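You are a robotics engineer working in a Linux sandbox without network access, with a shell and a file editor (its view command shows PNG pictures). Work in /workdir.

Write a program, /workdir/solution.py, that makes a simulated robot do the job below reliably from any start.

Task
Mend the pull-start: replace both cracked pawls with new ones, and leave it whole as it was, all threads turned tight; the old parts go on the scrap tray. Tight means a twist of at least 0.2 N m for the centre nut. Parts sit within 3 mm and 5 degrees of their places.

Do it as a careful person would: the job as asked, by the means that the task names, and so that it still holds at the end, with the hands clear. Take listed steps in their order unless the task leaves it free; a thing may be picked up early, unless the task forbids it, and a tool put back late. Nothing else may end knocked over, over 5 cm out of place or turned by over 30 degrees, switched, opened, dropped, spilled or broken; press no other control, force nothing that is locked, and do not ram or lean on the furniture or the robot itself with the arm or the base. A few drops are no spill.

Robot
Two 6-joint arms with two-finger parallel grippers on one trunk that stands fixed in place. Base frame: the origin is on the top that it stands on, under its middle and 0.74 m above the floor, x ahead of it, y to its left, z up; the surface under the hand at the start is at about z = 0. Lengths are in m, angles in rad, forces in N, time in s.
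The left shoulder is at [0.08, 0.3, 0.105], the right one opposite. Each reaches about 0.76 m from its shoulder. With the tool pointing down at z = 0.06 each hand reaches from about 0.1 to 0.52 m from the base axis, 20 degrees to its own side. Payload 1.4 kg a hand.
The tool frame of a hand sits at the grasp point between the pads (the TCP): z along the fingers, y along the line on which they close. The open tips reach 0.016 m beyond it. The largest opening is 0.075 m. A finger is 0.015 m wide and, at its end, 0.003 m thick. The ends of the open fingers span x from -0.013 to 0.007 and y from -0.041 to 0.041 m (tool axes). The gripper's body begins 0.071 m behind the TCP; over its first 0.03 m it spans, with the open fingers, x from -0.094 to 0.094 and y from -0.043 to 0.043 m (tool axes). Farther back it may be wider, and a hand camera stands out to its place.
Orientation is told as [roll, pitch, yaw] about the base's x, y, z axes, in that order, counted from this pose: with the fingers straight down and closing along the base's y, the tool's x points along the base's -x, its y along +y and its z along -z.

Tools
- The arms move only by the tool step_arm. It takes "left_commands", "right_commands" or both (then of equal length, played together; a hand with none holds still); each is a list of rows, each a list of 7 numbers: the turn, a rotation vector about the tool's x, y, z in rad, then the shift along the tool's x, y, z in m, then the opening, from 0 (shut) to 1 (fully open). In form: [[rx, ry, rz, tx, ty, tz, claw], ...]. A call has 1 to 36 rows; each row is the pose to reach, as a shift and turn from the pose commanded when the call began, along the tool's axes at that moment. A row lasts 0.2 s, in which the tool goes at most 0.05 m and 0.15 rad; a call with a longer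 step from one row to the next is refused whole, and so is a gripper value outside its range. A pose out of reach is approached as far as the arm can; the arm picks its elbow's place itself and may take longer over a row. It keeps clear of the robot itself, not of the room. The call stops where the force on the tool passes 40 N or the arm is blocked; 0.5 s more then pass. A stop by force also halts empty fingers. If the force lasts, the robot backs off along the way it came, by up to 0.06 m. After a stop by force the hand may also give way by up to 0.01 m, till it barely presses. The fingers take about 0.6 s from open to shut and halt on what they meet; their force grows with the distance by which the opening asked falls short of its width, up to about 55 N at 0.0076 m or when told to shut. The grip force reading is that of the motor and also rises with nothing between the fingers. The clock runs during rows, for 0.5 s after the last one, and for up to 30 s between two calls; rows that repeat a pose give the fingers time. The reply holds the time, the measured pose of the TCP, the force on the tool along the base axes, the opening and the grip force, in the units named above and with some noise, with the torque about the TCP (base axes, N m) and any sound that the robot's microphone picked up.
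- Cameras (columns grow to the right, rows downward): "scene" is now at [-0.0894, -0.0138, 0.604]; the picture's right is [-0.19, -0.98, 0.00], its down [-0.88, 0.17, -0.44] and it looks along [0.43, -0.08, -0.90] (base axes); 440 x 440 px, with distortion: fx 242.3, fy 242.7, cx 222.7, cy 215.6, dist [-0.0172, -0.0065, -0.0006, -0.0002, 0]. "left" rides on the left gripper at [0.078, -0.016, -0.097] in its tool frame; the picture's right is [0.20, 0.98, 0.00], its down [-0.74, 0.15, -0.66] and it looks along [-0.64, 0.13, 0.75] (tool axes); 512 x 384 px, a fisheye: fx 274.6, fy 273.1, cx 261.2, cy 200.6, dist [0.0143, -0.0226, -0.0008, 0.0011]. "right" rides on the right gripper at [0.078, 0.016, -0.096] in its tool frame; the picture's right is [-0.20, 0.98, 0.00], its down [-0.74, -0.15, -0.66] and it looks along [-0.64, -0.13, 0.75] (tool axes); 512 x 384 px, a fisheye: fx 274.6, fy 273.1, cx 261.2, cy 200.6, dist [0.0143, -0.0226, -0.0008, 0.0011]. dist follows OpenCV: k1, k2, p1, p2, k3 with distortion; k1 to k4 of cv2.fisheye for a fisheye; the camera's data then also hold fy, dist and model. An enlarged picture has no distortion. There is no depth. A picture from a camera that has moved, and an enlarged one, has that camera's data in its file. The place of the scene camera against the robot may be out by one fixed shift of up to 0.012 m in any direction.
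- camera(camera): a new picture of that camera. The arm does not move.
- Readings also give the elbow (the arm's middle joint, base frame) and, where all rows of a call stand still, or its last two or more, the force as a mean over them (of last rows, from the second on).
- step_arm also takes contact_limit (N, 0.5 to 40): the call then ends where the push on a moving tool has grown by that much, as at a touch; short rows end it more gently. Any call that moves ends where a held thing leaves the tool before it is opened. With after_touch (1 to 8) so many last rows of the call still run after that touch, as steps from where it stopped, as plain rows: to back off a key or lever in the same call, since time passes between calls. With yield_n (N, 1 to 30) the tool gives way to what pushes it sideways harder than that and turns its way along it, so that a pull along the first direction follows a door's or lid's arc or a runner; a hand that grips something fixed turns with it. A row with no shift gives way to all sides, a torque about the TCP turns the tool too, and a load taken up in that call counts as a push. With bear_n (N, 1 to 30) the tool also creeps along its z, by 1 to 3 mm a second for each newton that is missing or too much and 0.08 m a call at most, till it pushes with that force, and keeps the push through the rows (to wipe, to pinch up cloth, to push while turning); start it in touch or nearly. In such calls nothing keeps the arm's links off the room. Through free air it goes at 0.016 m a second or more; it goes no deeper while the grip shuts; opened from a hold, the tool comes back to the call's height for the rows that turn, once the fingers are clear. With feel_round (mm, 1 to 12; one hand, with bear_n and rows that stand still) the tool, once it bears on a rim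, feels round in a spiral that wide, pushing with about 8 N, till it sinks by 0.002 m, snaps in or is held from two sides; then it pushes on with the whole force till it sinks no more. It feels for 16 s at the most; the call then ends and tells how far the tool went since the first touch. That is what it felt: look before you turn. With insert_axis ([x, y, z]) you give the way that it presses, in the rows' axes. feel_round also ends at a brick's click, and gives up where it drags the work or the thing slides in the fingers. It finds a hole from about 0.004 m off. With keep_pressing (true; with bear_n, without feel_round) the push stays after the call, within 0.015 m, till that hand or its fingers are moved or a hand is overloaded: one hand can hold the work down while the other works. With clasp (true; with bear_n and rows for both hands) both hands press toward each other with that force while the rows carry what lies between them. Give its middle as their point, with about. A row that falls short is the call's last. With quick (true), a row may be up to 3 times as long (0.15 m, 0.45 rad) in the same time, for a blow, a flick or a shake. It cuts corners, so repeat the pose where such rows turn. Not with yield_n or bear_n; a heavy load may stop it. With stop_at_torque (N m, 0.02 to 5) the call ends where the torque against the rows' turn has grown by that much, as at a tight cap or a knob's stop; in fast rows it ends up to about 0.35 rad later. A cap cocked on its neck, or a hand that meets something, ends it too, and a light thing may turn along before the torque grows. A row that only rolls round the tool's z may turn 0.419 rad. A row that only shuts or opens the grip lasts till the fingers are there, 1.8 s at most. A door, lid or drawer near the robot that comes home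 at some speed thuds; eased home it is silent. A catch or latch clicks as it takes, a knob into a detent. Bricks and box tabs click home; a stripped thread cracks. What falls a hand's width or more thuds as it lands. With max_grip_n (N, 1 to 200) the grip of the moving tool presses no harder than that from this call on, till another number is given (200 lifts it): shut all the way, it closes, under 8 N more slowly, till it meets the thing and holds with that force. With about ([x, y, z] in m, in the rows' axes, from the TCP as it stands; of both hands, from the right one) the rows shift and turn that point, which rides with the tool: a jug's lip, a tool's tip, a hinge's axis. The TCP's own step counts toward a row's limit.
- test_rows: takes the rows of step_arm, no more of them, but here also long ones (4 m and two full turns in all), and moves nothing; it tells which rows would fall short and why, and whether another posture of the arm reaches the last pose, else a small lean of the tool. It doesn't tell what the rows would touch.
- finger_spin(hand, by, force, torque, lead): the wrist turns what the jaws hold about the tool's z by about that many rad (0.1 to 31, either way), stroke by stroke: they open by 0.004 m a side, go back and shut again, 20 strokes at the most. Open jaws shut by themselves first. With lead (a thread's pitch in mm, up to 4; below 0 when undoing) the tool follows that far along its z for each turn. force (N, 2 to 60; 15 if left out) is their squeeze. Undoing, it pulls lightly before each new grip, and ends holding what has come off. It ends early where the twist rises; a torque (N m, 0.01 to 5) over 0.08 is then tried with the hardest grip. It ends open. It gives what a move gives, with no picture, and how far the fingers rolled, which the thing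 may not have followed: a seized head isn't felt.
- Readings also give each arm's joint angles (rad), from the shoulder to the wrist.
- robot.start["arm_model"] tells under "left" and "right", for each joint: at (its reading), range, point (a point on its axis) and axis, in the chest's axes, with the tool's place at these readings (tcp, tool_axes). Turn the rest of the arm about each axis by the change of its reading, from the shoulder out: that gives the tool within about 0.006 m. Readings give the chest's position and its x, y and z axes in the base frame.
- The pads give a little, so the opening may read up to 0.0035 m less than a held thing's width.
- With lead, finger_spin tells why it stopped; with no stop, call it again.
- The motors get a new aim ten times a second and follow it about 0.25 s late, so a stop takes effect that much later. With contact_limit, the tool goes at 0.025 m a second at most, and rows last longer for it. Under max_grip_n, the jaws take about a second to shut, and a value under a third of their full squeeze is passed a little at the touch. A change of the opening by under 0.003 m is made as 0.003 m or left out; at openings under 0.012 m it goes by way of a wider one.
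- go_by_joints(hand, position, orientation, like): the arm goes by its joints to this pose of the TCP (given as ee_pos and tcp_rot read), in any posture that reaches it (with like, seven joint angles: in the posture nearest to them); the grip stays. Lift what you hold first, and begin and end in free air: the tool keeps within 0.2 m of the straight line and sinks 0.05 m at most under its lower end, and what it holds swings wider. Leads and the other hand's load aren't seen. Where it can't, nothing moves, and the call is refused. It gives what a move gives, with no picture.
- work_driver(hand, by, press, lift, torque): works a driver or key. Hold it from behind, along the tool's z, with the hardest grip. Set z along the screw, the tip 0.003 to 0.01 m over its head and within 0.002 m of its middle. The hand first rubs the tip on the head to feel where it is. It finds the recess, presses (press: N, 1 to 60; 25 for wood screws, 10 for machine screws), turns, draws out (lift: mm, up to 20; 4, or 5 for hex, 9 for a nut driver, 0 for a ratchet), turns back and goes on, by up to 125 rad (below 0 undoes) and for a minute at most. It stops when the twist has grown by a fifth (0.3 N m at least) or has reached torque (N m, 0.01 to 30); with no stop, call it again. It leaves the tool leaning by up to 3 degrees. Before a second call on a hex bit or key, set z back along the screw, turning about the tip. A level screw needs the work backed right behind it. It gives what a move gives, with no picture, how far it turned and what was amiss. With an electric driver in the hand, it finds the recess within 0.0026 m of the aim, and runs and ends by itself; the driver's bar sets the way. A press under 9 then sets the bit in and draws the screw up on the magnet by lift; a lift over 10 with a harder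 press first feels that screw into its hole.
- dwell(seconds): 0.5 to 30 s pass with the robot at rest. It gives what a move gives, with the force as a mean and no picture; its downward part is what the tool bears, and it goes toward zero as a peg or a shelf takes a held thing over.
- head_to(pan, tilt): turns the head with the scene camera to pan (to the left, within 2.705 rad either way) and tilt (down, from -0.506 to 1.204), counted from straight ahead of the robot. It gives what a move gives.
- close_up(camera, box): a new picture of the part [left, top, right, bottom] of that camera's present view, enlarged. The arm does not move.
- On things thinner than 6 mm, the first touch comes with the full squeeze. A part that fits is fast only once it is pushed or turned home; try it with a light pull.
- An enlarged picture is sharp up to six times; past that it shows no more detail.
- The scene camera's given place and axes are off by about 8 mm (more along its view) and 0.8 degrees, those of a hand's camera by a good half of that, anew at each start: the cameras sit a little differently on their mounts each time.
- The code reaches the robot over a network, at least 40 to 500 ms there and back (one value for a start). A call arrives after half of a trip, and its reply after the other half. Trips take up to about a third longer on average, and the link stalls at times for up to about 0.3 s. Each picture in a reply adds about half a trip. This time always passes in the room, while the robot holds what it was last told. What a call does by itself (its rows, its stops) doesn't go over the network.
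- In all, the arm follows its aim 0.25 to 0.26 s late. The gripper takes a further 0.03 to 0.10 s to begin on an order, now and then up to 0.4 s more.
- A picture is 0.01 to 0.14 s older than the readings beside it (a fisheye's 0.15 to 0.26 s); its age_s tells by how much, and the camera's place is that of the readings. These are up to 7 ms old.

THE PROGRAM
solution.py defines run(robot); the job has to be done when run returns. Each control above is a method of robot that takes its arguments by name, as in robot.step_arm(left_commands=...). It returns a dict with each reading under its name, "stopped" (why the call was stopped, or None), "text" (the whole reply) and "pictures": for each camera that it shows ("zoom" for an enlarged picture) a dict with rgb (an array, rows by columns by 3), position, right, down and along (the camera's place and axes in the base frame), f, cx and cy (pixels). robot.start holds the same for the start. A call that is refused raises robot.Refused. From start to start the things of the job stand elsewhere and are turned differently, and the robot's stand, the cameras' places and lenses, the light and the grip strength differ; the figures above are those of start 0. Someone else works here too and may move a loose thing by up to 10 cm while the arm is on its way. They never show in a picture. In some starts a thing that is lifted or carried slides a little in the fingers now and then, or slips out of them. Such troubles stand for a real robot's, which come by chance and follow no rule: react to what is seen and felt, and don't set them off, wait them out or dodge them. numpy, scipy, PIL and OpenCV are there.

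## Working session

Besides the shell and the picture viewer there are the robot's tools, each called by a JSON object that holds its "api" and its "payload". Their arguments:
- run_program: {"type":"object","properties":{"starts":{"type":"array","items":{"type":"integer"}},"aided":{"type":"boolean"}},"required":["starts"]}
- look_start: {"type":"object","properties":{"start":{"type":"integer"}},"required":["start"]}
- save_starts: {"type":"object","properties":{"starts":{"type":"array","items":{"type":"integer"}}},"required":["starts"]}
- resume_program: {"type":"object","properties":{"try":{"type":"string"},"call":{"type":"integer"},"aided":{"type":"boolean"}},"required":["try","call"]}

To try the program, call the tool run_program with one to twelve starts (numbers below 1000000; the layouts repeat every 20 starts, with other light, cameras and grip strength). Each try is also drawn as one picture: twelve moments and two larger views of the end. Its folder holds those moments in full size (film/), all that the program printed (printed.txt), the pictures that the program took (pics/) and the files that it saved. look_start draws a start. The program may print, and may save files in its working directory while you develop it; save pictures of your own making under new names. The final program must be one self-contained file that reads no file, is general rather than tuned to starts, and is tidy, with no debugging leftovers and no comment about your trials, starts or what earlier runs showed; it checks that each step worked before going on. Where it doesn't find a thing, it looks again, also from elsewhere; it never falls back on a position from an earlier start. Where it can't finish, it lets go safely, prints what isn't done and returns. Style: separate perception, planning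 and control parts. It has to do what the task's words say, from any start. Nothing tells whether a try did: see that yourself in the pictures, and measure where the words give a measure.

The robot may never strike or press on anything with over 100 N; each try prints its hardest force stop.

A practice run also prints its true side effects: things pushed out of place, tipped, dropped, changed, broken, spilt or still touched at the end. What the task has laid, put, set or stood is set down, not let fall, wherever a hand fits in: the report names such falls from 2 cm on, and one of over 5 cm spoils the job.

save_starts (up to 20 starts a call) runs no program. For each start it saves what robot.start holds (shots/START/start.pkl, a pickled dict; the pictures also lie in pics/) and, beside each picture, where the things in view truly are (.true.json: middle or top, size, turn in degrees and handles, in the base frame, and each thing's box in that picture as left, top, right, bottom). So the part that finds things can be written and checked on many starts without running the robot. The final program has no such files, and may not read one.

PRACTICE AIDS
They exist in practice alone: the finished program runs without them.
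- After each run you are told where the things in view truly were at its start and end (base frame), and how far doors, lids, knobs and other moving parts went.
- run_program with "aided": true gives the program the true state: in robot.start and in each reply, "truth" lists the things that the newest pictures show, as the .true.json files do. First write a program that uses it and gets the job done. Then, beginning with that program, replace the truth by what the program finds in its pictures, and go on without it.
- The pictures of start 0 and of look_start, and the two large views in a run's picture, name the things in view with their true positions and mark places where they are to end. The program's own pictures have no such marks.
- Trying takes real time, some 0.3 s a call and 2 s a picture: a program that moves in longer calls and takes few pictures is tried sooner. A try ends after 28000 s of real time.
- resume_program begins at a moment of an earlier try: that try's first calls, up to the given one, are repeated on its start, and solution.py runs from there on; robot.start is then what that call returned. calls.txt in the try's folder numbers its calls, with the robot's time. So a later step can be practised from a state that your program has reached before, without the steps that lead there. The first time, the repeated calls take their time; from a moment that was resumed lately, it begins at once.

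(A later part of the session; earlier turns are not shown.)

{"api": "run_program", "payload": {"starts": [1300,1303,1304,1305,1306,1307,1309,1311,1312,1314,1317,1319]}}

```text
start 1300: the program ran to its end; ended at 799 s after 440 calls; force stops 0; side effects: none; picture: runs/024_start1300/film.png
truly, at the start (base frame, m): white pawl middle [0.255, -0.03, 0.017], turned 138.0 degrees; white pawl middle [0.175, -0.058, 0.017], turned -99.0 degrees; pawl retainer middle [0.265, 0.1, 0.059], turned -90.0 degrees; centre nut middle [0.265, 0.1, 0.079], turned -90.0 degrees; cracked pawl middle [0.236, 0.086, 0.047], turned -105.0 degrees; cracked pawl middle [0.294, 0.114, 0.047], turned 75.0 degrees; scrap tray middle [0.405, -0.101, 0.024], turned -102.0 degrees; blue t-shirt middle [0.326, -0.417, 0.05], its own corners (two of the hem, then the upper outer ends) [[0.369, -0.318, 0.006], [0.35, -0.35, 0.005], [0.286, -0.32, 0.034], [0.301, -0.32, 0.008]], the middle of its top edge [0.305, -0.475, 0.082], 12% lying open; washing basket middle [0.32, -0.42, 0.045], turned 0.0 degrees; pull-start job board middle [0.3, 0.1, 0.005], turned -90.0 degrees; pull-start middle [0.291, 0.1, 0.046], turned -90.0 degrees; pull-start leaflet middle [0.576, 0.096, 0.133], turned -89.0 degrees
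truly, at the end (base frame, m): white pawl middle [0.238, 0.09, 0.047], turned -112.0 degrees; white pawl middle [0.299, 0.111, 0.047], turned 68.0 degrees; pawl retainer middle [0.269, 0.1, 0.059], turned -96.0 degrees; friction washer middle [0.268, 0.101, 0.068], turned -96.0 degrees; centre nut middle [0.269, 0.1, 0.079], turned 175.0 degrees; cracked pawl middle [0.409, -0.073, 0.021], turned -146.0 degrees; cracked pawl middle [0.398, -0.124, 0.021], turned -12.0 degrees; scrap tray middle [0.405, -0.101, 0.024], turned -102.0 degrees; blue t-shirt middle [0.326, -0.417, 0.05], its own corners (two of the hem, then the upper outer ends) [[0.369, -0.318, 0.006], [0.35, -0.35, 0.005], [0.286, -0.32, 0.034], [0.301, -0.32, 0.008]], the middle of its top edge [0.305, -0.475, 0.082], 12% lying open; washing basket middle [0.32, -0.42, 0.045], turned 0.0 degrees; pull-start middle [0.295, 0.098, 0.046], turned -96.0 degrees; pull-start job board middle [0.3, 0.1, 0.005], turned -90.0 degrees; pull-start leaflet middle [0.576, 0.096, 0.133], turned -89.0 degrees
Both pawls are replaced and the nut is tight.

start 1303: the program ran to its end; ended at 798 s after 461 calls; force stops 0; side effects: none; picture: runs/024_start1303/film.png
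truly, at the start (base frame, m): white pawl middle [0.308, -0.179, 0.017], turned -21.0 degrees; white pawl middle [0.211, -0.153, 0.017], turned 78.0 degrees; pawl retainer middle [0.315, 0.05, 0.059], turned -90.0 degrees; centre nut middle [0.315, 0.05, 0.079], turned -90.0 degrees; cracked pawl middle [0.286, 0.036, 0.047], turned -105.0 degrees; cracked pawl middle [0.344, 0.064, 0.047], turned 75.0 degrees; scrap tray middle [0.411, -0.147, 0.024], turned 95.0 degrees; blue t-shirt middle [0.376, -0.467, 0.05], its own corners (two of the hem, then the upper outer ends) [[0.419, -0.368, 0.006], [0.4, -0.4, 0.005], [0.336, -0.37, 0.034], [0.351, -0.37, 0.008]], the middle of its top edge [0.355, -0.525, 0.082], 12% lying open; washing basket middle [0.37, -0.47, 0.045], turned 0.0 degrees; pull-start middle [0.341, 0.05, 0.046], turned -90.0 degrees; pull-start job board middle [0.35, 0.05, 0.005], turned -90.0 degrees; pull-start leaflet middle [0.638, 0.019, 0.133], turned -90.0 degrees
truly, at the end (base frame, m): white pawl middle [0.352, 0.058, 0.047], turned 66.0 degrees; white pawl middle [0.291, 0.04, 0.047], turned -113.0 degrees; pawl retainer middle [0.321, 0.048, 0.059], turned -99.0 degrees; friction washer middle [0.322, 0.049, 0.068], turned -38.0 degrees; centre nut middle [0.322, 0.049, 0.079], turned -67.0 degrees; cracked pawl middle [0.414, -0.171, 0.021], turned -175.0 degrees; cracked pawl middle [0.41, -0.121, 0.021], turned -40.0 degrees; scrap tray middle [0.411, -0.147, 0.024], turned 95.0 degrees; blue t-shirt middle [0.376, -0.467, 0.05], its own corners (two of the hem, then the upper outer ends) [[0.419, -0.368, 0.006], [0.4, -0.4, 0.005], [0.336, -0.37, 0.034], [0.351, -0.37, 0.008]], the middle of its top edge [0.355, -0.525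, 0.082], 12% lying open; washing basket middle [0.37, -0.47, 0.045], turned 0.0 degrees; pull-start middle [0.347, 0.045, 0.046], turned -99.0 degrees; pull-start job board middle [0.35, 0.05, 0.005], turned -90.0 degrees; pull-start leaflet middle [0.638, 0.019, 0.133], turned -90.0 degrees
The washer slipped out of the left hand.
Both pawls are replaced and the nut is tight.

start 1304: the program ran to its end; ended at 768 s after 447 calls; force stops 0; side effects: none; picture: runs/024_start1304/film.png
truly, at the start (base frame, m): white pawl middle [0.184, -0.156, 0.012], turned -42.0 degrees; white pawl middle [0.25, -0.149, 0.017], turned 24.0 degrees; pawl retainer middle [0.315, 0.05, 0.059], turned -90.0 degrees; centre nut middle [0.315, 0.05, 0.079], turned -90.0 degrees; cracked pawl middle [0.286, 0.036, 0.047], turned -105.0 degrees; cracked pawl middle [0.344, 0.064, 0.047], turned 75.0 degrees; scrap tray middle [0.425, -0.155, 0.024], turned -90.0 degrees; blue t-shirt middle [0.376, -0.467, 0.05], its own corners (two of the hem, then the upper outer ends) [[0.419, -0.368, 0.006], [0.4, -0.4, 0.005], [0.336, -0.37, 0.034], [0.351, -0.37, 0.008]], the middle of its top edge [0.355, -0.525, 0.082], 12% lying open; washing basket middle [0.37, -0.47, 0.045], turned 0.0 degrees; pull-start middle [0.341, 0.05, 0.046], turned -90.0 degrees; pull-start job board middle [0.35, 0.05, 0.005], turned -90.0 degrees; pull-start leaflet middle [0.628, 0.088, 0.133], turned -92.0 degrees
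truly, at the end (base frame, m): white pawl middle [0.287, 0.04, 0.047], turned -111.0 degrees; white pawl middle [0.347, 0.062, 0.047], turned 69.0 degrees; pawl retainer middle [0.317, 0.051, 0.059], turned -97.0 degrees; friction washer middle [0.317, 0.051, 0.068], turned -26.0 degrees; centre nut middle [0.317, 0.051, 0.079], turned -54.0 degrees; cracked pawl middle [0.424, -0.179, 0.021], turned -180.0 degrees; cracked pawl middle [0.428, -0.13, 0.021], turned 45.0 degrees; scrap tray middle [0.425, -0.155, 0.024], turned -90.0 degrees; blue t-shirt middle [0.376, -0.467, 0.05], its own corners (two of the hem, then the upper outer ends) [[0.419, -0.368, 0.006], [0.4, -0.4, 0.005], [0.336, -0.37, 0.034], [0.351, -0.37, 0.008]], the middle of its top edge [0.355, -0.525, 0.082], 12% lying open; washing basket middle [0.37, -0.47, 0.045], turned 0.0 degrees; pull-start middle [0.343, 0.049, 0.046], turned -95.0 degrees; pull-start job board middle [0.35, 0.05, 0.005], turned -90.0 degrees; pull-start leaflet middle [0.628, 0.088, 0.133], turned -92.0 degrees
The washer slipped out of the left hand.
Both pawls are replaced and the nut is tight.

start 1305: the program ran to its end; ended at 771 s after 398 calls; force stops 0; side effects: none; picture: runs/024_start1305/film.png
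truly, at the start (base frame, m): white pawl middle [0.241, -0.171, 0.017], turned -127.0 degrees; white pawl middle [0.28, -0.134, 0.017], turned -90.0 degrees; pawl retainer middle [0.265, 0.05, 0.059], turned -90.0 degrees; centre nut middle [0.265, 0.05, 0.079], turned -90.0 degrees; cracked pawl middle [0.236, 0.036, 0.047], turned -105.0 degrees; cracked pawl middle [0.294, 0.064, 0.047], turned 75.0 degrees; scrap tray middle [0.375, -0.155, 0.024], turned -90.0 degrees; blue t-shirt middle [0.326, -0.467, 0.05], its own corners (two of the hem, then the upper outer ends) [[0.369, -0.368, 0.006], [0.35, -0.4, 0.005], [0.286, -0.37, 0.034], [0.301, -0.37, 0.008]], the middle of its top edge [0.305, -0.525, 0.082], 12% lying open; washing basket middle [0.32, -0.47, 0.045], turned 0.0 degrees; pull-start job board middle [0.3, 0.05, 0.005], turned -90.0 degrees; pull-start middle [0.291, 0.05, 0.046], turned -90.0 degrees; pull-start leaflet middle [0.58, 0.049, 0.133], turned -91.0 degrees
truly, at the end (base frame, m): white pawl middle [0.3, 0.062, 0.047], turned 69.0 degrees; white pawl middle [0.24, 0.04, 0.047], turned -110.0 degrees; pawl retainer middle [0.269, 0.051, 0.059], turned -96.0 degrees; friction washer middle [0.269, 0.051, 0.068], turned -98.0 degrees; centre nut middle [0.269, 0.051, 0.079], turned -50.0 degrees; cracked pawl middle [0.373, -0.13, 0.021], turned -135.0 degrees; cracked pawl middle [0.374, -0.179, 0.021], turned 0.0 degrees; scrap tray middle [0.375, -0.155, 0.024], turned -90.0 degrees; blue t-shirt middle [0.326, -0.467, 0.05], its own corners (two of the hem, then the upper outer ends) [[0.369, -0.368, 0.006], [0.35, -0.4, 0.005], [0.286, -0.37, 0.034], [0.301, -0.37, 0.008]], the middle of its top edge [0.305, -0.525,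 0.082], 12% lying open; washing basket middle [0.32, -0.47, 0.045], turned 0.0 degrees; pull-start middle [0.295, 0.048, 0.046], turned -95.0 degrees; pull-start job board middle [0.3, 0.05, 0.005], turned -90.0 degrees; pull-start leaflet middle [0.58, 0.049, 0.133], turned -91.0 degrees
Both pawls are replaced and the nut is tight.

start 1306: the program ran to its end; ended at 647 s after 408 calls; force stops 0; side effects: none; picture: runs/024_start1306/film.png
truly, at the start (base frame, m): white pawl middle [0.149, -0.035, 0.017], turned 131.0 degrees; white pawl middle [0.305, -0.105, 0.017], turned 125.0 degrees; pawl retainer middle [0.265, 0.1, 0.059], turned -90.0 degrees; centre nut middle [0.265, 0.1, 0.079], turned -90.0 degrees; cracked pawl middle [0.236, 0.086, 0.047], turned -105.0 degrees; cracked pawl middle [0.294, 0.114, 0.047], turned 75.0 degrees; scrap tray middle [0.394, -0.098, 0.024], turned -80.0 degrees; blue t-shirt middle [0.326, -0.417, 0.05], its own corners (two of the hem, then the upper outer ends) [[0.369, -0.318, 0.006], [0.35, -0.35, 0.005], [0.286, -0.32, 0.034], [0.301, -0.32, 0.008]], the middle of its top edge [0.305, -0.475, 0.082], 12% lying open; washing basket middle [0.32, -0.42, 0.045], turned 0.0 degrees; pull-start job board middle [0.3, 0.1, 0.005], turned -90.0 degrees; pull-start middle [0.291, 0.1, 0.046], turned -90.0 degrees; pull-start leaflet middle [0.573, 0.065, 0.133], turned -89.0 degrees
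truly, at the end (base frame, m): white pawl middle [0.3, 0.108, 0.047], turned 66.0 degrees; white pawl middle [0.24, 0.089, 0.047], turned -112.0 degrees; pawl retainer middle [0.27, 0.099, 0.059], turned -98.0 degrees; friction washer middle [0.27, 0.098, 0.068], turned -98.0 degrees; centre nut middle [0.27, 0.099, 0.079], turned -57.0 degrees; cracked pawl middle [0.397, -0.12, 0.021], turned -170.0 degrees; cracked pawl middle [0.388, -0.072, 0.021], turned 144.0 degrees; scrap tray middle [0.394, -0.098, 0.024], turned -80.0 degrees; blue t-shirt middle [0.326, -0.417, 0.05], its own corners (two of the hem, then the upper outer ends) [[0.369, -0.318, 0.006], [0.35, -0.35, 0.005], [0.286, -0.32, 0.034], [0.301, -0.32, 0.008]], the middle of its top edge [0.305, -0.475, 0.082], 12% lying open; washing basket middle [0.32, -0.42, 0.045], turned 0.0 degrees; pull-start middle [0.295, 0.095, 0.046], turned -98.0 degrees; pull-start job board middle [0.3, 0.1, 0.005], turned -90.0 degrees; pull-start leaflet middle [0.573, 0.065, 0.133], turned -89.0 degrees
Both pawls are replaced and the nut is tight.

start 1307: the program ran to its end; ended at 709 s after 424 calls; force stops 0; side effects: none; picture: runs/024_start1307/film.png
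truly, at the start (base frame, m): white pawl middle [0.132, -0.112, 0.012], turned 172.0 degrees; white pawl middle [0.179, -0.073, 0.017], turned 10.0 degrees; pawl retainer middle [0.265, 0.1, 0.059], turned -90.0 degrees; centre nut middle [0.265, 0.1, 0.079], turned -90.0 degrees; cracked pawl middle [0.236, 0.086, 0.047], turned -105.0 degrees; cracked pawl middle [0.294, 0.114, 0.047], turned 75.0 degrees; scrap tray middle [0.356, -0.103, 0.024], turned -66.0 degrees; blue t-shirt middle [0.326, -0.417, 0.05], its own corners (two of the hem, then the upper outer ends) [[0.369, -0.318, 0.006], [0.35, -0.35, 0.005], [0.286, -0.32, 0.034], [0.301, -0.32, 0.008]], the middle of its top edge [0.305, -0.475, 0.082], 12% lying open; washing basket middle [0.32, -0.42, 0.045], turned 0.0 degrees; pull-start job board middle [0.3, 0.1, 0.005], turned -90.0 degrees; pull-start middle [0.291, 0.1, 0.046], turned -90.0 degrees; pull-start leaflet middle [0.578, 0.094, 0.133], turned -93.0 degrees
truly, at the end (base frame, m): white pawl middle [0.241, 0.093, 0.047], turned -115.0 degrees; white pawl middle [0.302, 0.11, 0.047], turned 64.0 degrees; pawl retainer middle [0.271, 0.102, 0.059], turned -99.0 degrees; friction washer middle [0.271, 0.102, 0.068], turned -100.0 degrees; centre nut middle [0.271, 0.101, 0.079], turned 179.0 degrees; cracked pawl middle [0.347, -0.082, 0.021], turned -66.0 degrees; cracked pawl middle [0.366, -0.126, 0.021], turned 114.0 degrees; scrap tray middle [0.356, -0.103, 0.024], turned -66.0 degrees; blue t-shirt middle [0.326, -0.417, 0.05], its own corners (two of the hem, then the upper outer ends) [[0.369, -0.318, 0.006], [0.35, -0.35, 0.005], [0.286, -0.32, 0.034], [0.301, -0.32, 0.008]], the middle of its top edge [0.305, -0.475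, 0.082], 12% lying open; washing basket middle [0.32, -0.42, 0.045], turned 0.0 degrees; pull-start middle [0.297, 0.097, 0.046], turned -100.0 degrees; pull-start job board middle [0.3, 0.1, 0.005], turned -90.0 degrees; pull-start leaflet middle [0.578, 0.094, 0.133], turned -93.0 degrees
Both pawls are replaced and the nut is tight.

start 1309: the program ran to its end; ended at 668 s after 436 calls; force stops 0; side effects: none; picture: runs/024_start1309/film.png
truly, at the start (base frame, m): white pawl middle [0.299, -0.076, 0.017], turned -77.0 degrees; white pawl middle [0.184, -0.105, 0.013], turned -2.0 degrees; pawl retainer middle [0.315, 0.1, 0.059], turned -90.0 degrees; friction washer middle [0.315, 0.1, 0.068], turned -90.0 degrees; centre nut middle [0.315, 0.1, 0.079], turned -90.0 degrees; cracked pawl middle [0.286, 0.086, 0.047], turned -105.0 degrees; cracked pawl middle [0.344, 0.114, 0.047], turned 75.0 degrees; scrap tray middle [0.461, -0.087, 0.024], turned -95.0 degrees; blue t-shirt middle [0.376, -0.417, 0.05], its own corners (two of the hem, then the upper outer ends) [[0.419, -0.318, 0.006], [0.4, -0.35, 0.005], [0.336, -0.32, 0.034], [0.351, -0.32, 0.008]], the middle of its top edge [0.355, -0.475, 0.082], 12% lying open; washing basket middle [0.37, -0.42, 0.045], turned 0.0 degrees; pull-start middle [0.341, 0.1, 0.046], turned -90.0 degrees; pull-start job board middle [0.35, 0.1, 0.005], turned -90.0 degrees; pull-start leaflet middle [0.63, 0.1, 0.133], turned -90.0 degrees
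truly, at the end (base frame, m): white pawl middle [0.348, 0.112, 0.047], turned 66.0 degrees; white pawl middle [0.288, 0.092, 0.047], turned -112.0 degrees; pawl retainer middle [0.318, 0.102, 0.059], turned -97.0 degrees; friction washer middle [0.318, 0.102, 0.068], turned -98.0 degrees; centre nut middle [0.318, 0.102, 0.079], turned -67.0 degrees; cracked pawl middle [0.463, -0.062, 0.021], turned -140.0 degrees; cracked pawl middle [0.459, -0.111, 0.021], turned 130.0 degrees; scrap tray middle [0.461, -0.087, 0.024], turned -95.0 degrees; blue t-shirt middle [0.376, -0.417, 0.05], its own corners (two of the hem, then the upper outer ends) [[0.419, -0.318, 0.006], [0.4, -0.35, 0.005], [0.336, -0.32, 0.034], [0.351, -0.32, 0.008]], the middle of its top edge [0.355, -0.475, 0.082], 12% lying open; washing basket middle [0.37, -0.42, 0.045], turned 0.0 degrees; pull-start middle [0.344, 0.099, 0.046], turned -98.0 degrees; pull-start job board middle [0.35, 0.1, 0.005], turned -90.0 degrees; pull-start leaflet middle [0.63, 0.1, 0.133], turned -90.0 degrees
Both pawls are replaced and the nut is tight.

start 1311: the program ran to its end; ended at 658 s after 401 calls; force stops 0; side effects: none; picture: runs/024_start1311/film.png
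truly, at the start (base frame, m): white pawl middle [0.151, -0.099, 0.017], turned -76.0 degrees; white pawl middle [0.235, -0.103, 0.017], turned -39.0 degrees; pawl retainer middle [0.265, 0.1, 0.059], turned -90.0 degrees; friction washer middle [0.265, 0.1, 0.068], turned -90.0 degrees; centre nut middle [0.265, 0.1, 0.079], turned -90.0 degrees; cracked pawl middle [0.236, 0.086, 0.047], turned -105.0 degrees; cracked pawl middle [0.294, 0.114, 0.047], turned 75.0 degrees; scrap tray middle [0.411, -0.118, 0.024], turned -106.0 degrees; blue t-shirt middle [0.326, -0.417, 0.05], its own corners (two of the hem, then the upper outer ends) [[0.369, -0.318, 0.006], [0.35, -0.35, 0.005], [0.286, -0.32, 0.034], [0.301, -0.32, 0.008]], the middle of its top edge [0.305, -0.475, 0.082], 12% lying open; washing basket middle [0.32, -0.42, 0.045], turned 0.0 degrees; pull-start job board middle [0.3, 0.1, 0.005], turned -90.0 degrees; pull-start middle [0.291, 0.1, 0.046], turned -90.0 degrees; pull-start leaflet middle [0.58, 0.1, 0.133], turned -90.0 degrees
truly, at the end (base frame, m): white pawl middle [0.241, 0.089, 0.047], turned -113.0 degrees; white pawl middle [0.302, 0.108, 0.047], turned 67.0 degrees; pawl retainer middle [0.271, 0.098, 0.059], turned -97.0 degrees; friction washer middle [0.271, 0.099, 0.068], turned -97.0 degrees; centre nut middle [0.271, 0.099, 0.079], turned -54.0 degrees; cracked pawl middle [0.404, -0.14, 0.021], turned -151.0 degrees; cracked pawl middle [0.416, -0.096, 0.021], turned 118.0 degrees; scrap tray middle [0.411, -0.118, 0.024], turned -106.0 degrees; blue t-shirt middle [0.326, -0.417, 0.05], its own corners (two of the hem, then the upper outer ends) [[0.369, -0.318, 0.006], [0.35, -0.35, 0.005], [0.286, -0.32, 0.034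], [0.301, -0.32, 0.008]], the middle of its top edge [0.305, -0.475, 0.082], 12% lying open; washing basket middle [0.32, -0.42, 0.045], turned 0.0 degrees; pull-start middle [0.297, 0.095, 0.046], turned -98.0 degrees; pull-start job board middle [0.3, 0.1, 0.005], turned -90.0 degrees; pull-start leaflet middle [0.58, 0.1, 0.133], turned -90.0 degrees
Both pawls are replaced and the nut is tight.

start 1312: the program ran to its end; ended at 795 s after 429 calls; force stops 0; side effects: none; picture: runs/024_start1312/film.png
truly, at the start (base frame, m): white pawl middle [0.221, -0.083, 0.017], turned 48.0 degrees; white pawl middle [0.325, -0.046, 0.017], turned 97.0 degrees; pawl retainer middle [0.315, 0.15, 0.059], turned -90.0 degrees; friction washer middle [0.315, 0.15, 0.068], turned -90.0 degrees; centre nut middle [0.315, 0.15, 0.079], turned -90.0 degrees; cracked pawl middle [0.286, 0.136, 0.047], turned -105.0 degrees; cracked pawl middle [0.344, 0.164, 0.047], turned 75.0 degrees; scrap tray middle [0.425, -0.055, 0.024], turned -90.0 degrees; blue t-shirt middle [0.376, -0.367, 0.049], its own corners (two of the hem, then the upper outer ends) [[0.419, -0.268, 0.006], [0.4, -0.3, 0.005], [0.336, -0.27, 0.035], [0.351, -0.27, 0.008]], the middle of its top edge [0.354, -0.426, 0.082], 12% lying open; washing basket middle [0.37, -0.37, 0.045], turned 0.0 degrees; pull-start middle [0.341, 0.15, 0.046], turned -90.0 degrees; pull-start job board middle [0.35, 0.15, 0.005], turned -90.0 degrees; pull-start leaflet middle [0.633, 0.134, 0.133], turned -92.0 degrees
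truly, at the end (base frame, m): white pawl middle [0.347, 0.163, 0.047], turned 68.0 degrees; white pawl middle [0.287, 0.142, 0.047], turned -111.0 degrees; pawl retainer middle [0.317, 0.152, 0.059], turned -97.0 degrees; friction washer middle [0.317, 0.153, 0.068], turned -97.0 degrees; centre nut middle [0.317, 0.153, 0.079], turned -68.0 degrees; cracked pawl middle [0.423, -0.028, 0.021], turned -135.0 degrees; cracked pawl middle [0.424, -0.078, 0.021], turned -45.0 degrees; scrap tray middle [0.425, -0.055, 0.024], turned -90.0 degrees; blue t-shirt middle [0.376, -0.367, 0.05], its own corners (two of the hem, then the upper outer ends) [[0.419, -0.268, 0.006], [0.4, -0.3, 0.005], [0.336, -0.27, 0.034], [0.351, -0.27, 0.008]], the middle of its top edge [0.354, -0.426, 0.082], 12% lying open; washing basket middle [0.37, -0.37, 0.045], turned 0.0 degrees; pull-start middle [0.343, 0.15, 0.046], turned -96.0 degrees; pull-start job board middle [0.35, 0.15, 0.005], turned -90.0 degrees; pull-start leaflet middle [0.633, 0.134, 0.133], turned -92.0 degrees
Both pawls are replaced and the nut is tight.

start 1314: the program ran to its end; ended at 673 s after 406 calls; force stops 0; side effects: none; picture: runs/024_start1314/film.png
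truly, at the start (base frame, m): white pawl middle [0.284, -0.026, 0.017], turned 8.0 degrees; white pawl middle [0.184, -0.116, 0.017], turned -73.0 degrees; pawl retainer middle [0.265, 0.1, 0.059], turned -90.0 degrees; centre nut middle [0.265, 0.1, 0.079], turned -90.0 degrees; cracked pawl middle [0.236, 0.086, 0.047], turned -105.0 degrees; cracked pawl middle [0.294, 0.114, 0.047], turned 75.0 degrees; scrap tray middle [0.375, -0.105, 0.024], turned -90.0 degrees; blue t-shirt middle [0.326, -0.417, 0.05], its own corners (two of the hem, then the upper outer ends) [[0.369, -0.318, 0.006], [0.35, -0.35, 0.005], [0.286, -0.32, 0.034], [0.301, -0.32, 0.008]], the middle of its top edge [0.305, -0.475, 0.082], 12% lying open; washing basket middle [0.32, -0.42, 0.045], turned 0.0 degrees; pull-start leaflet middle [0.573, 0.116, 0.133], turned -92.0 degrees; pull-start job board middle [0.3, 0.1, 0.005], turned -90.0 degrees; pull-start middle [0.291, 0.1, 0.046], turned -90.0 degrees
truly, at the end (base frame, m): white pawl middle [0.236, 0.09, 0.047], turned -112.0 degrees; white pawl middle [0.297, 0.11, 0.047], turned 67.0 degrees; pawl retainer middle [0.266, 0.099, 0.059], turned -97.0 degrees; friction washer middle [0.266, 0.1, 0.068], turned -41.0 degrees; centre nut middle [0.266, 0.1, 0.079], turned -56.0 degrees; cracked pawl middle [0.374, -0.079, 0.021], turned -135.0 degrees; cracked pawl middle [0.373, -0.13, 0.021], turned 135.0 degrees; scrap tray middle [0.375, -0.105, 0.024], turned -90.0 degrees; blue t-shirt middle [0.326, -0.417, 0.05], its own corners (two of the hem, then the upper outer ends) [[0.369, -0.318, 0.006], [0.35, -0.35, 0.005], [0.286, -0.32, 0.034], [0.301, -0.32, 0.008]], the middle of its top edge [0.305, -0.475, 0.082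], 12% lying open; washing basket middle [0.32, -0.42, 0.045], turned 0.0 degrees; pull-start middle [0.292, 0.096, 0.046], turned -97.0 degrees; pull-start job board middle [0.3, 0.1, 0.005], turned -90.0 degrees; pull-start leaflet middle [0.573, 0.116, 0.133], turned -92.0 degrees
Both pawls are replaced and the nut is tight.

start 1317: the program ran to its end; ended at 713 s after 432 calls; force stops 0; side effects: none; picture: runs/024_start1317/film.png
truly, at the start (base frame, m): white pawl middle [0.117, -0.009, 0.006], turned 71.0 degrees; white pawl middle [0.212, -0.189, 0.017], turned 65.0 degrees; pawl retainer middle [0.315, 0.05, 0.059], turned -90.0 degrees; centre nut middle [0.315, 0.05, 0.079], turned -90.0 degrees; cracked pawl middle [0.286, 0.036, 0.047], turned -105.0 degrees; cracked pawl middle [0.344, 0.064, 0.047], turned 75.0 degrees; scrap tray middle [0.439, -0.14, 0.024], turned -37.0 degrees; blue t-shirt middle [0.376, -0.467, 0.05], its own corners (two of the hem, then the upper outer ends) [[0.419, -0.368, 0.006], [0.4, -0.4, 0.005], [0.336, -0.37, 0.034], [0.351, -0.37, 0.008]], the middle of its top edge [0.355, -0.525, 0.082], 12% lying open; washing basket middle [0.37, -0.47, 0.045], turned 0.0 degrees; pull-start middle [0.341, 0.05, 0.046], turned -90.0 degrees; pull-start job board middle [0.35, 0.05, 0.005], turned -90.0 degrees; pull-start leaflet middle [0.634, 0.05, 0.133], turned -91.0 degrees
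truly, at the end (base frame, m): white pawl middle [0.286, 0.04, 0.047], turned -112.0 degrees; white pawl middle [0.347, 0.061, 0.047], turned 68.0 degrees; pawl retainer middle [0.316, 0.051, 0.059], turned -97.0 degrees; friction washer middle [0.317, 0.051, 0.068], turned -97.0 degrees; centre nut middle [0.317, 0.051, 0.079], turned -67.0 degrees; cracked pawl middle [0.458, -0.156, 0.021], turned -173.0 degrees; cracked pawl middle [0.42, -0.123, 0.021], turned 98.0 degrees; scrap tray middle [0.439, -0.14, 0.024], turned -37.0 degrees; blue t-shirt middle [0.376, -0.467, 0.05], its own corners (two of the hem, then the upper outer ends) [[0.419, -0.368, 0.006], [0.4, -0.4, 0.005], [0.336, -0.37, 0.034], [0.351, -0.37, 0.008]], the middle of its top edge [0.355, -0.525, 0.082], 12% lying open; washing basket middle [0.37, -0.47, 0.045], turned 0.0 degrees; pull-start middle [0.343, 0.048, 0.046], turned -97.0 degrees; pull-start job board middle [0.35, 0.05, 0.005], turned -90.0 degrees; pull-start leaflet middle [0.634, 0.05, 0.133], turned -91.0 degrees
Both pawls are replaced and the nut is tight.

start 1319: the program ran to its end; ended at 679 s after 439 calls; force stops 0; side effects: none; picture: runs/024_start1319/film.png
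truly, at the start (base frame, m): white pawl middle [0.165, -0.058, 0.017], turned -32.0 degrees; white pawl middle [0.218, -0.029, 0.017], turned -43.0 degrees; pawl retainer middle [0.265, 0.1, 0.059], turned -90.0 degrees; centre nut middle [0.265, 0.1, 0.079], turned -90.0 degrees; cracked pawl middle [0.236, 0.086, 0.047], turned -105.0 degrees; cracked pawl middle [0.294, 0.114, 0.047], turned 75.0 degrees; scrap tray middle [0.375, -0.105, 0.024], turned -90.0 degrees; blue t-shirt middle [0.326, -0.417, 0.05], its own corners (two of the hem, then the upper outer ends) [[0.369, -0.318, 0.006], [0.35, -0.35, 0.005], [0.286, -0.32, 0.034], [0.301, -0.32, 0.008]], the middle of its top edge [0.305, -0.475, 0.082], 12% lying open; washing basket middle [0.32, -0.42, 0.045], turned 0.0 degrees; pull-start job board middle [0.3, 0.1, 0.005], turned -90.0 degrees; pull-start leaflet middle [0.578, 0.125, 0.133], turned -91.0 degrees; pull-start middle [0.291, 0.1, 0.046], turned -90.0 degrees
truly, at the end (base frame, m): white pawl middle [0.296, 0.111, 0.047], turned 67.0 degrees; white pawl middle [0.236, 0.091, 0.047], turned -112.0 degrees; pawl retainer middle [0.266, 0.101, 0.059], turned -97.0 degrees; friction washer middle [0.266, 0.101, 0.068], turned -97.0 degrees; centre nut middle [0.266, 0.101, 0.079], turned 180.0 degrees; cracked pawl middle [0.378, -0.082, 0.021], turned -45.0 degrees; cracked pawl middle [0.373, -0.131, 0.021], turned 135.0 degrees; scrap tray middle [0.375, -0.105, 0.024], turned -90.0 degrees; blue t-shirt middle [0.326, -0.417, 0.05], its own corners (two of the hem, then the upper outer ends) [[0.369, -0.318, 0.006], [0.35, -0.35, 0.005], [0.286, -0.32, 0.034], [0.301, -0.32, 0.008]], the middle of its top edge [0.305, -0.475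, 0.082], 12% lying open; washing basket middle [0.32, -0.42, 0.045], turned 0.0 degrees; pull-start middle [0.292, 0.098, 0.046], turned -97.0 degrees; pull-start job board middle [0.3, 0.1, 0.005], turned -90.0 degrees; pull-start leaflet middle [0.578, 0.125, 0.133], turned -91.0 degrees
Both pawls are replaced and the nut is tight.
```

```bash
cd /workdir/runs; python3 - <<'EOF'
from PIL import Image, ImageDraw
import glob,os
im=Image.new('RGB',(1440,1080))
for i,r in enumerate(sorted(glob.glob('024_start*'))):
    f=sorted(glob.glob(r+'/pics/*_zoom.png'))[-1]
    p=Image.open(f).convert('RGB').resize((360,360)); ImageDraw.Draw(p).text((4,4),r,fill=(255,255,0)); im.paste(p,(i%4*360,i//4*360))
im.save('/tmp/a.png')
import numpy as np
# end truth of run 024: two pawls (x, y, yaw), nut (x, y), housing yaw
E=[(.238,.09,-112,.299,.111,68,.269,.1,-96),(.291,.04,-113,.352,.058,66,.322,.049,-99),(.287,.04,-111,.347,.062,69,.317,.051,-95),
(.24,.04,-110,.3,.062,69,.269,.051,-95),(.24,.089,-112,.3,.108,66,.27,.099,-98),(.241,.093,-115,.302,.11,64,.271,.101,-100),
(.288,.092,-112,.348,.112,66,.318,.102,-98),(.241,.089,-113,.302,.108,67,.271,.099,-98),(.287,.142,-111,.347,.163,68,.317,.153,-96),
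(.236,.09,-112,.297,.11,67,.266,.1,-97),(.286,.04,-112,.347,.061,68,.317,.051,-97),(.236,.091,-112,.296,.111,67,.266,.101,-97)]
d=[];a=[]
for x1,y1,t1,x2,y2,t2,x,y,t in E:
    o=(0.029+0.014j)*np.exp(1j*np.radians(t+90)); c=x+1j*y
    d+=[abs(x1+1j*y1-c+o),abs(x2+1j*y2-c-o)]; a+=[abs(t1-t+15),abs(t2-t-165)]
print('worst pawl miss mm',round(max(d)*1000,1),'deg',max(a))
EOF
```

```text
worst pawl miss mm 1.2 deg 1
```

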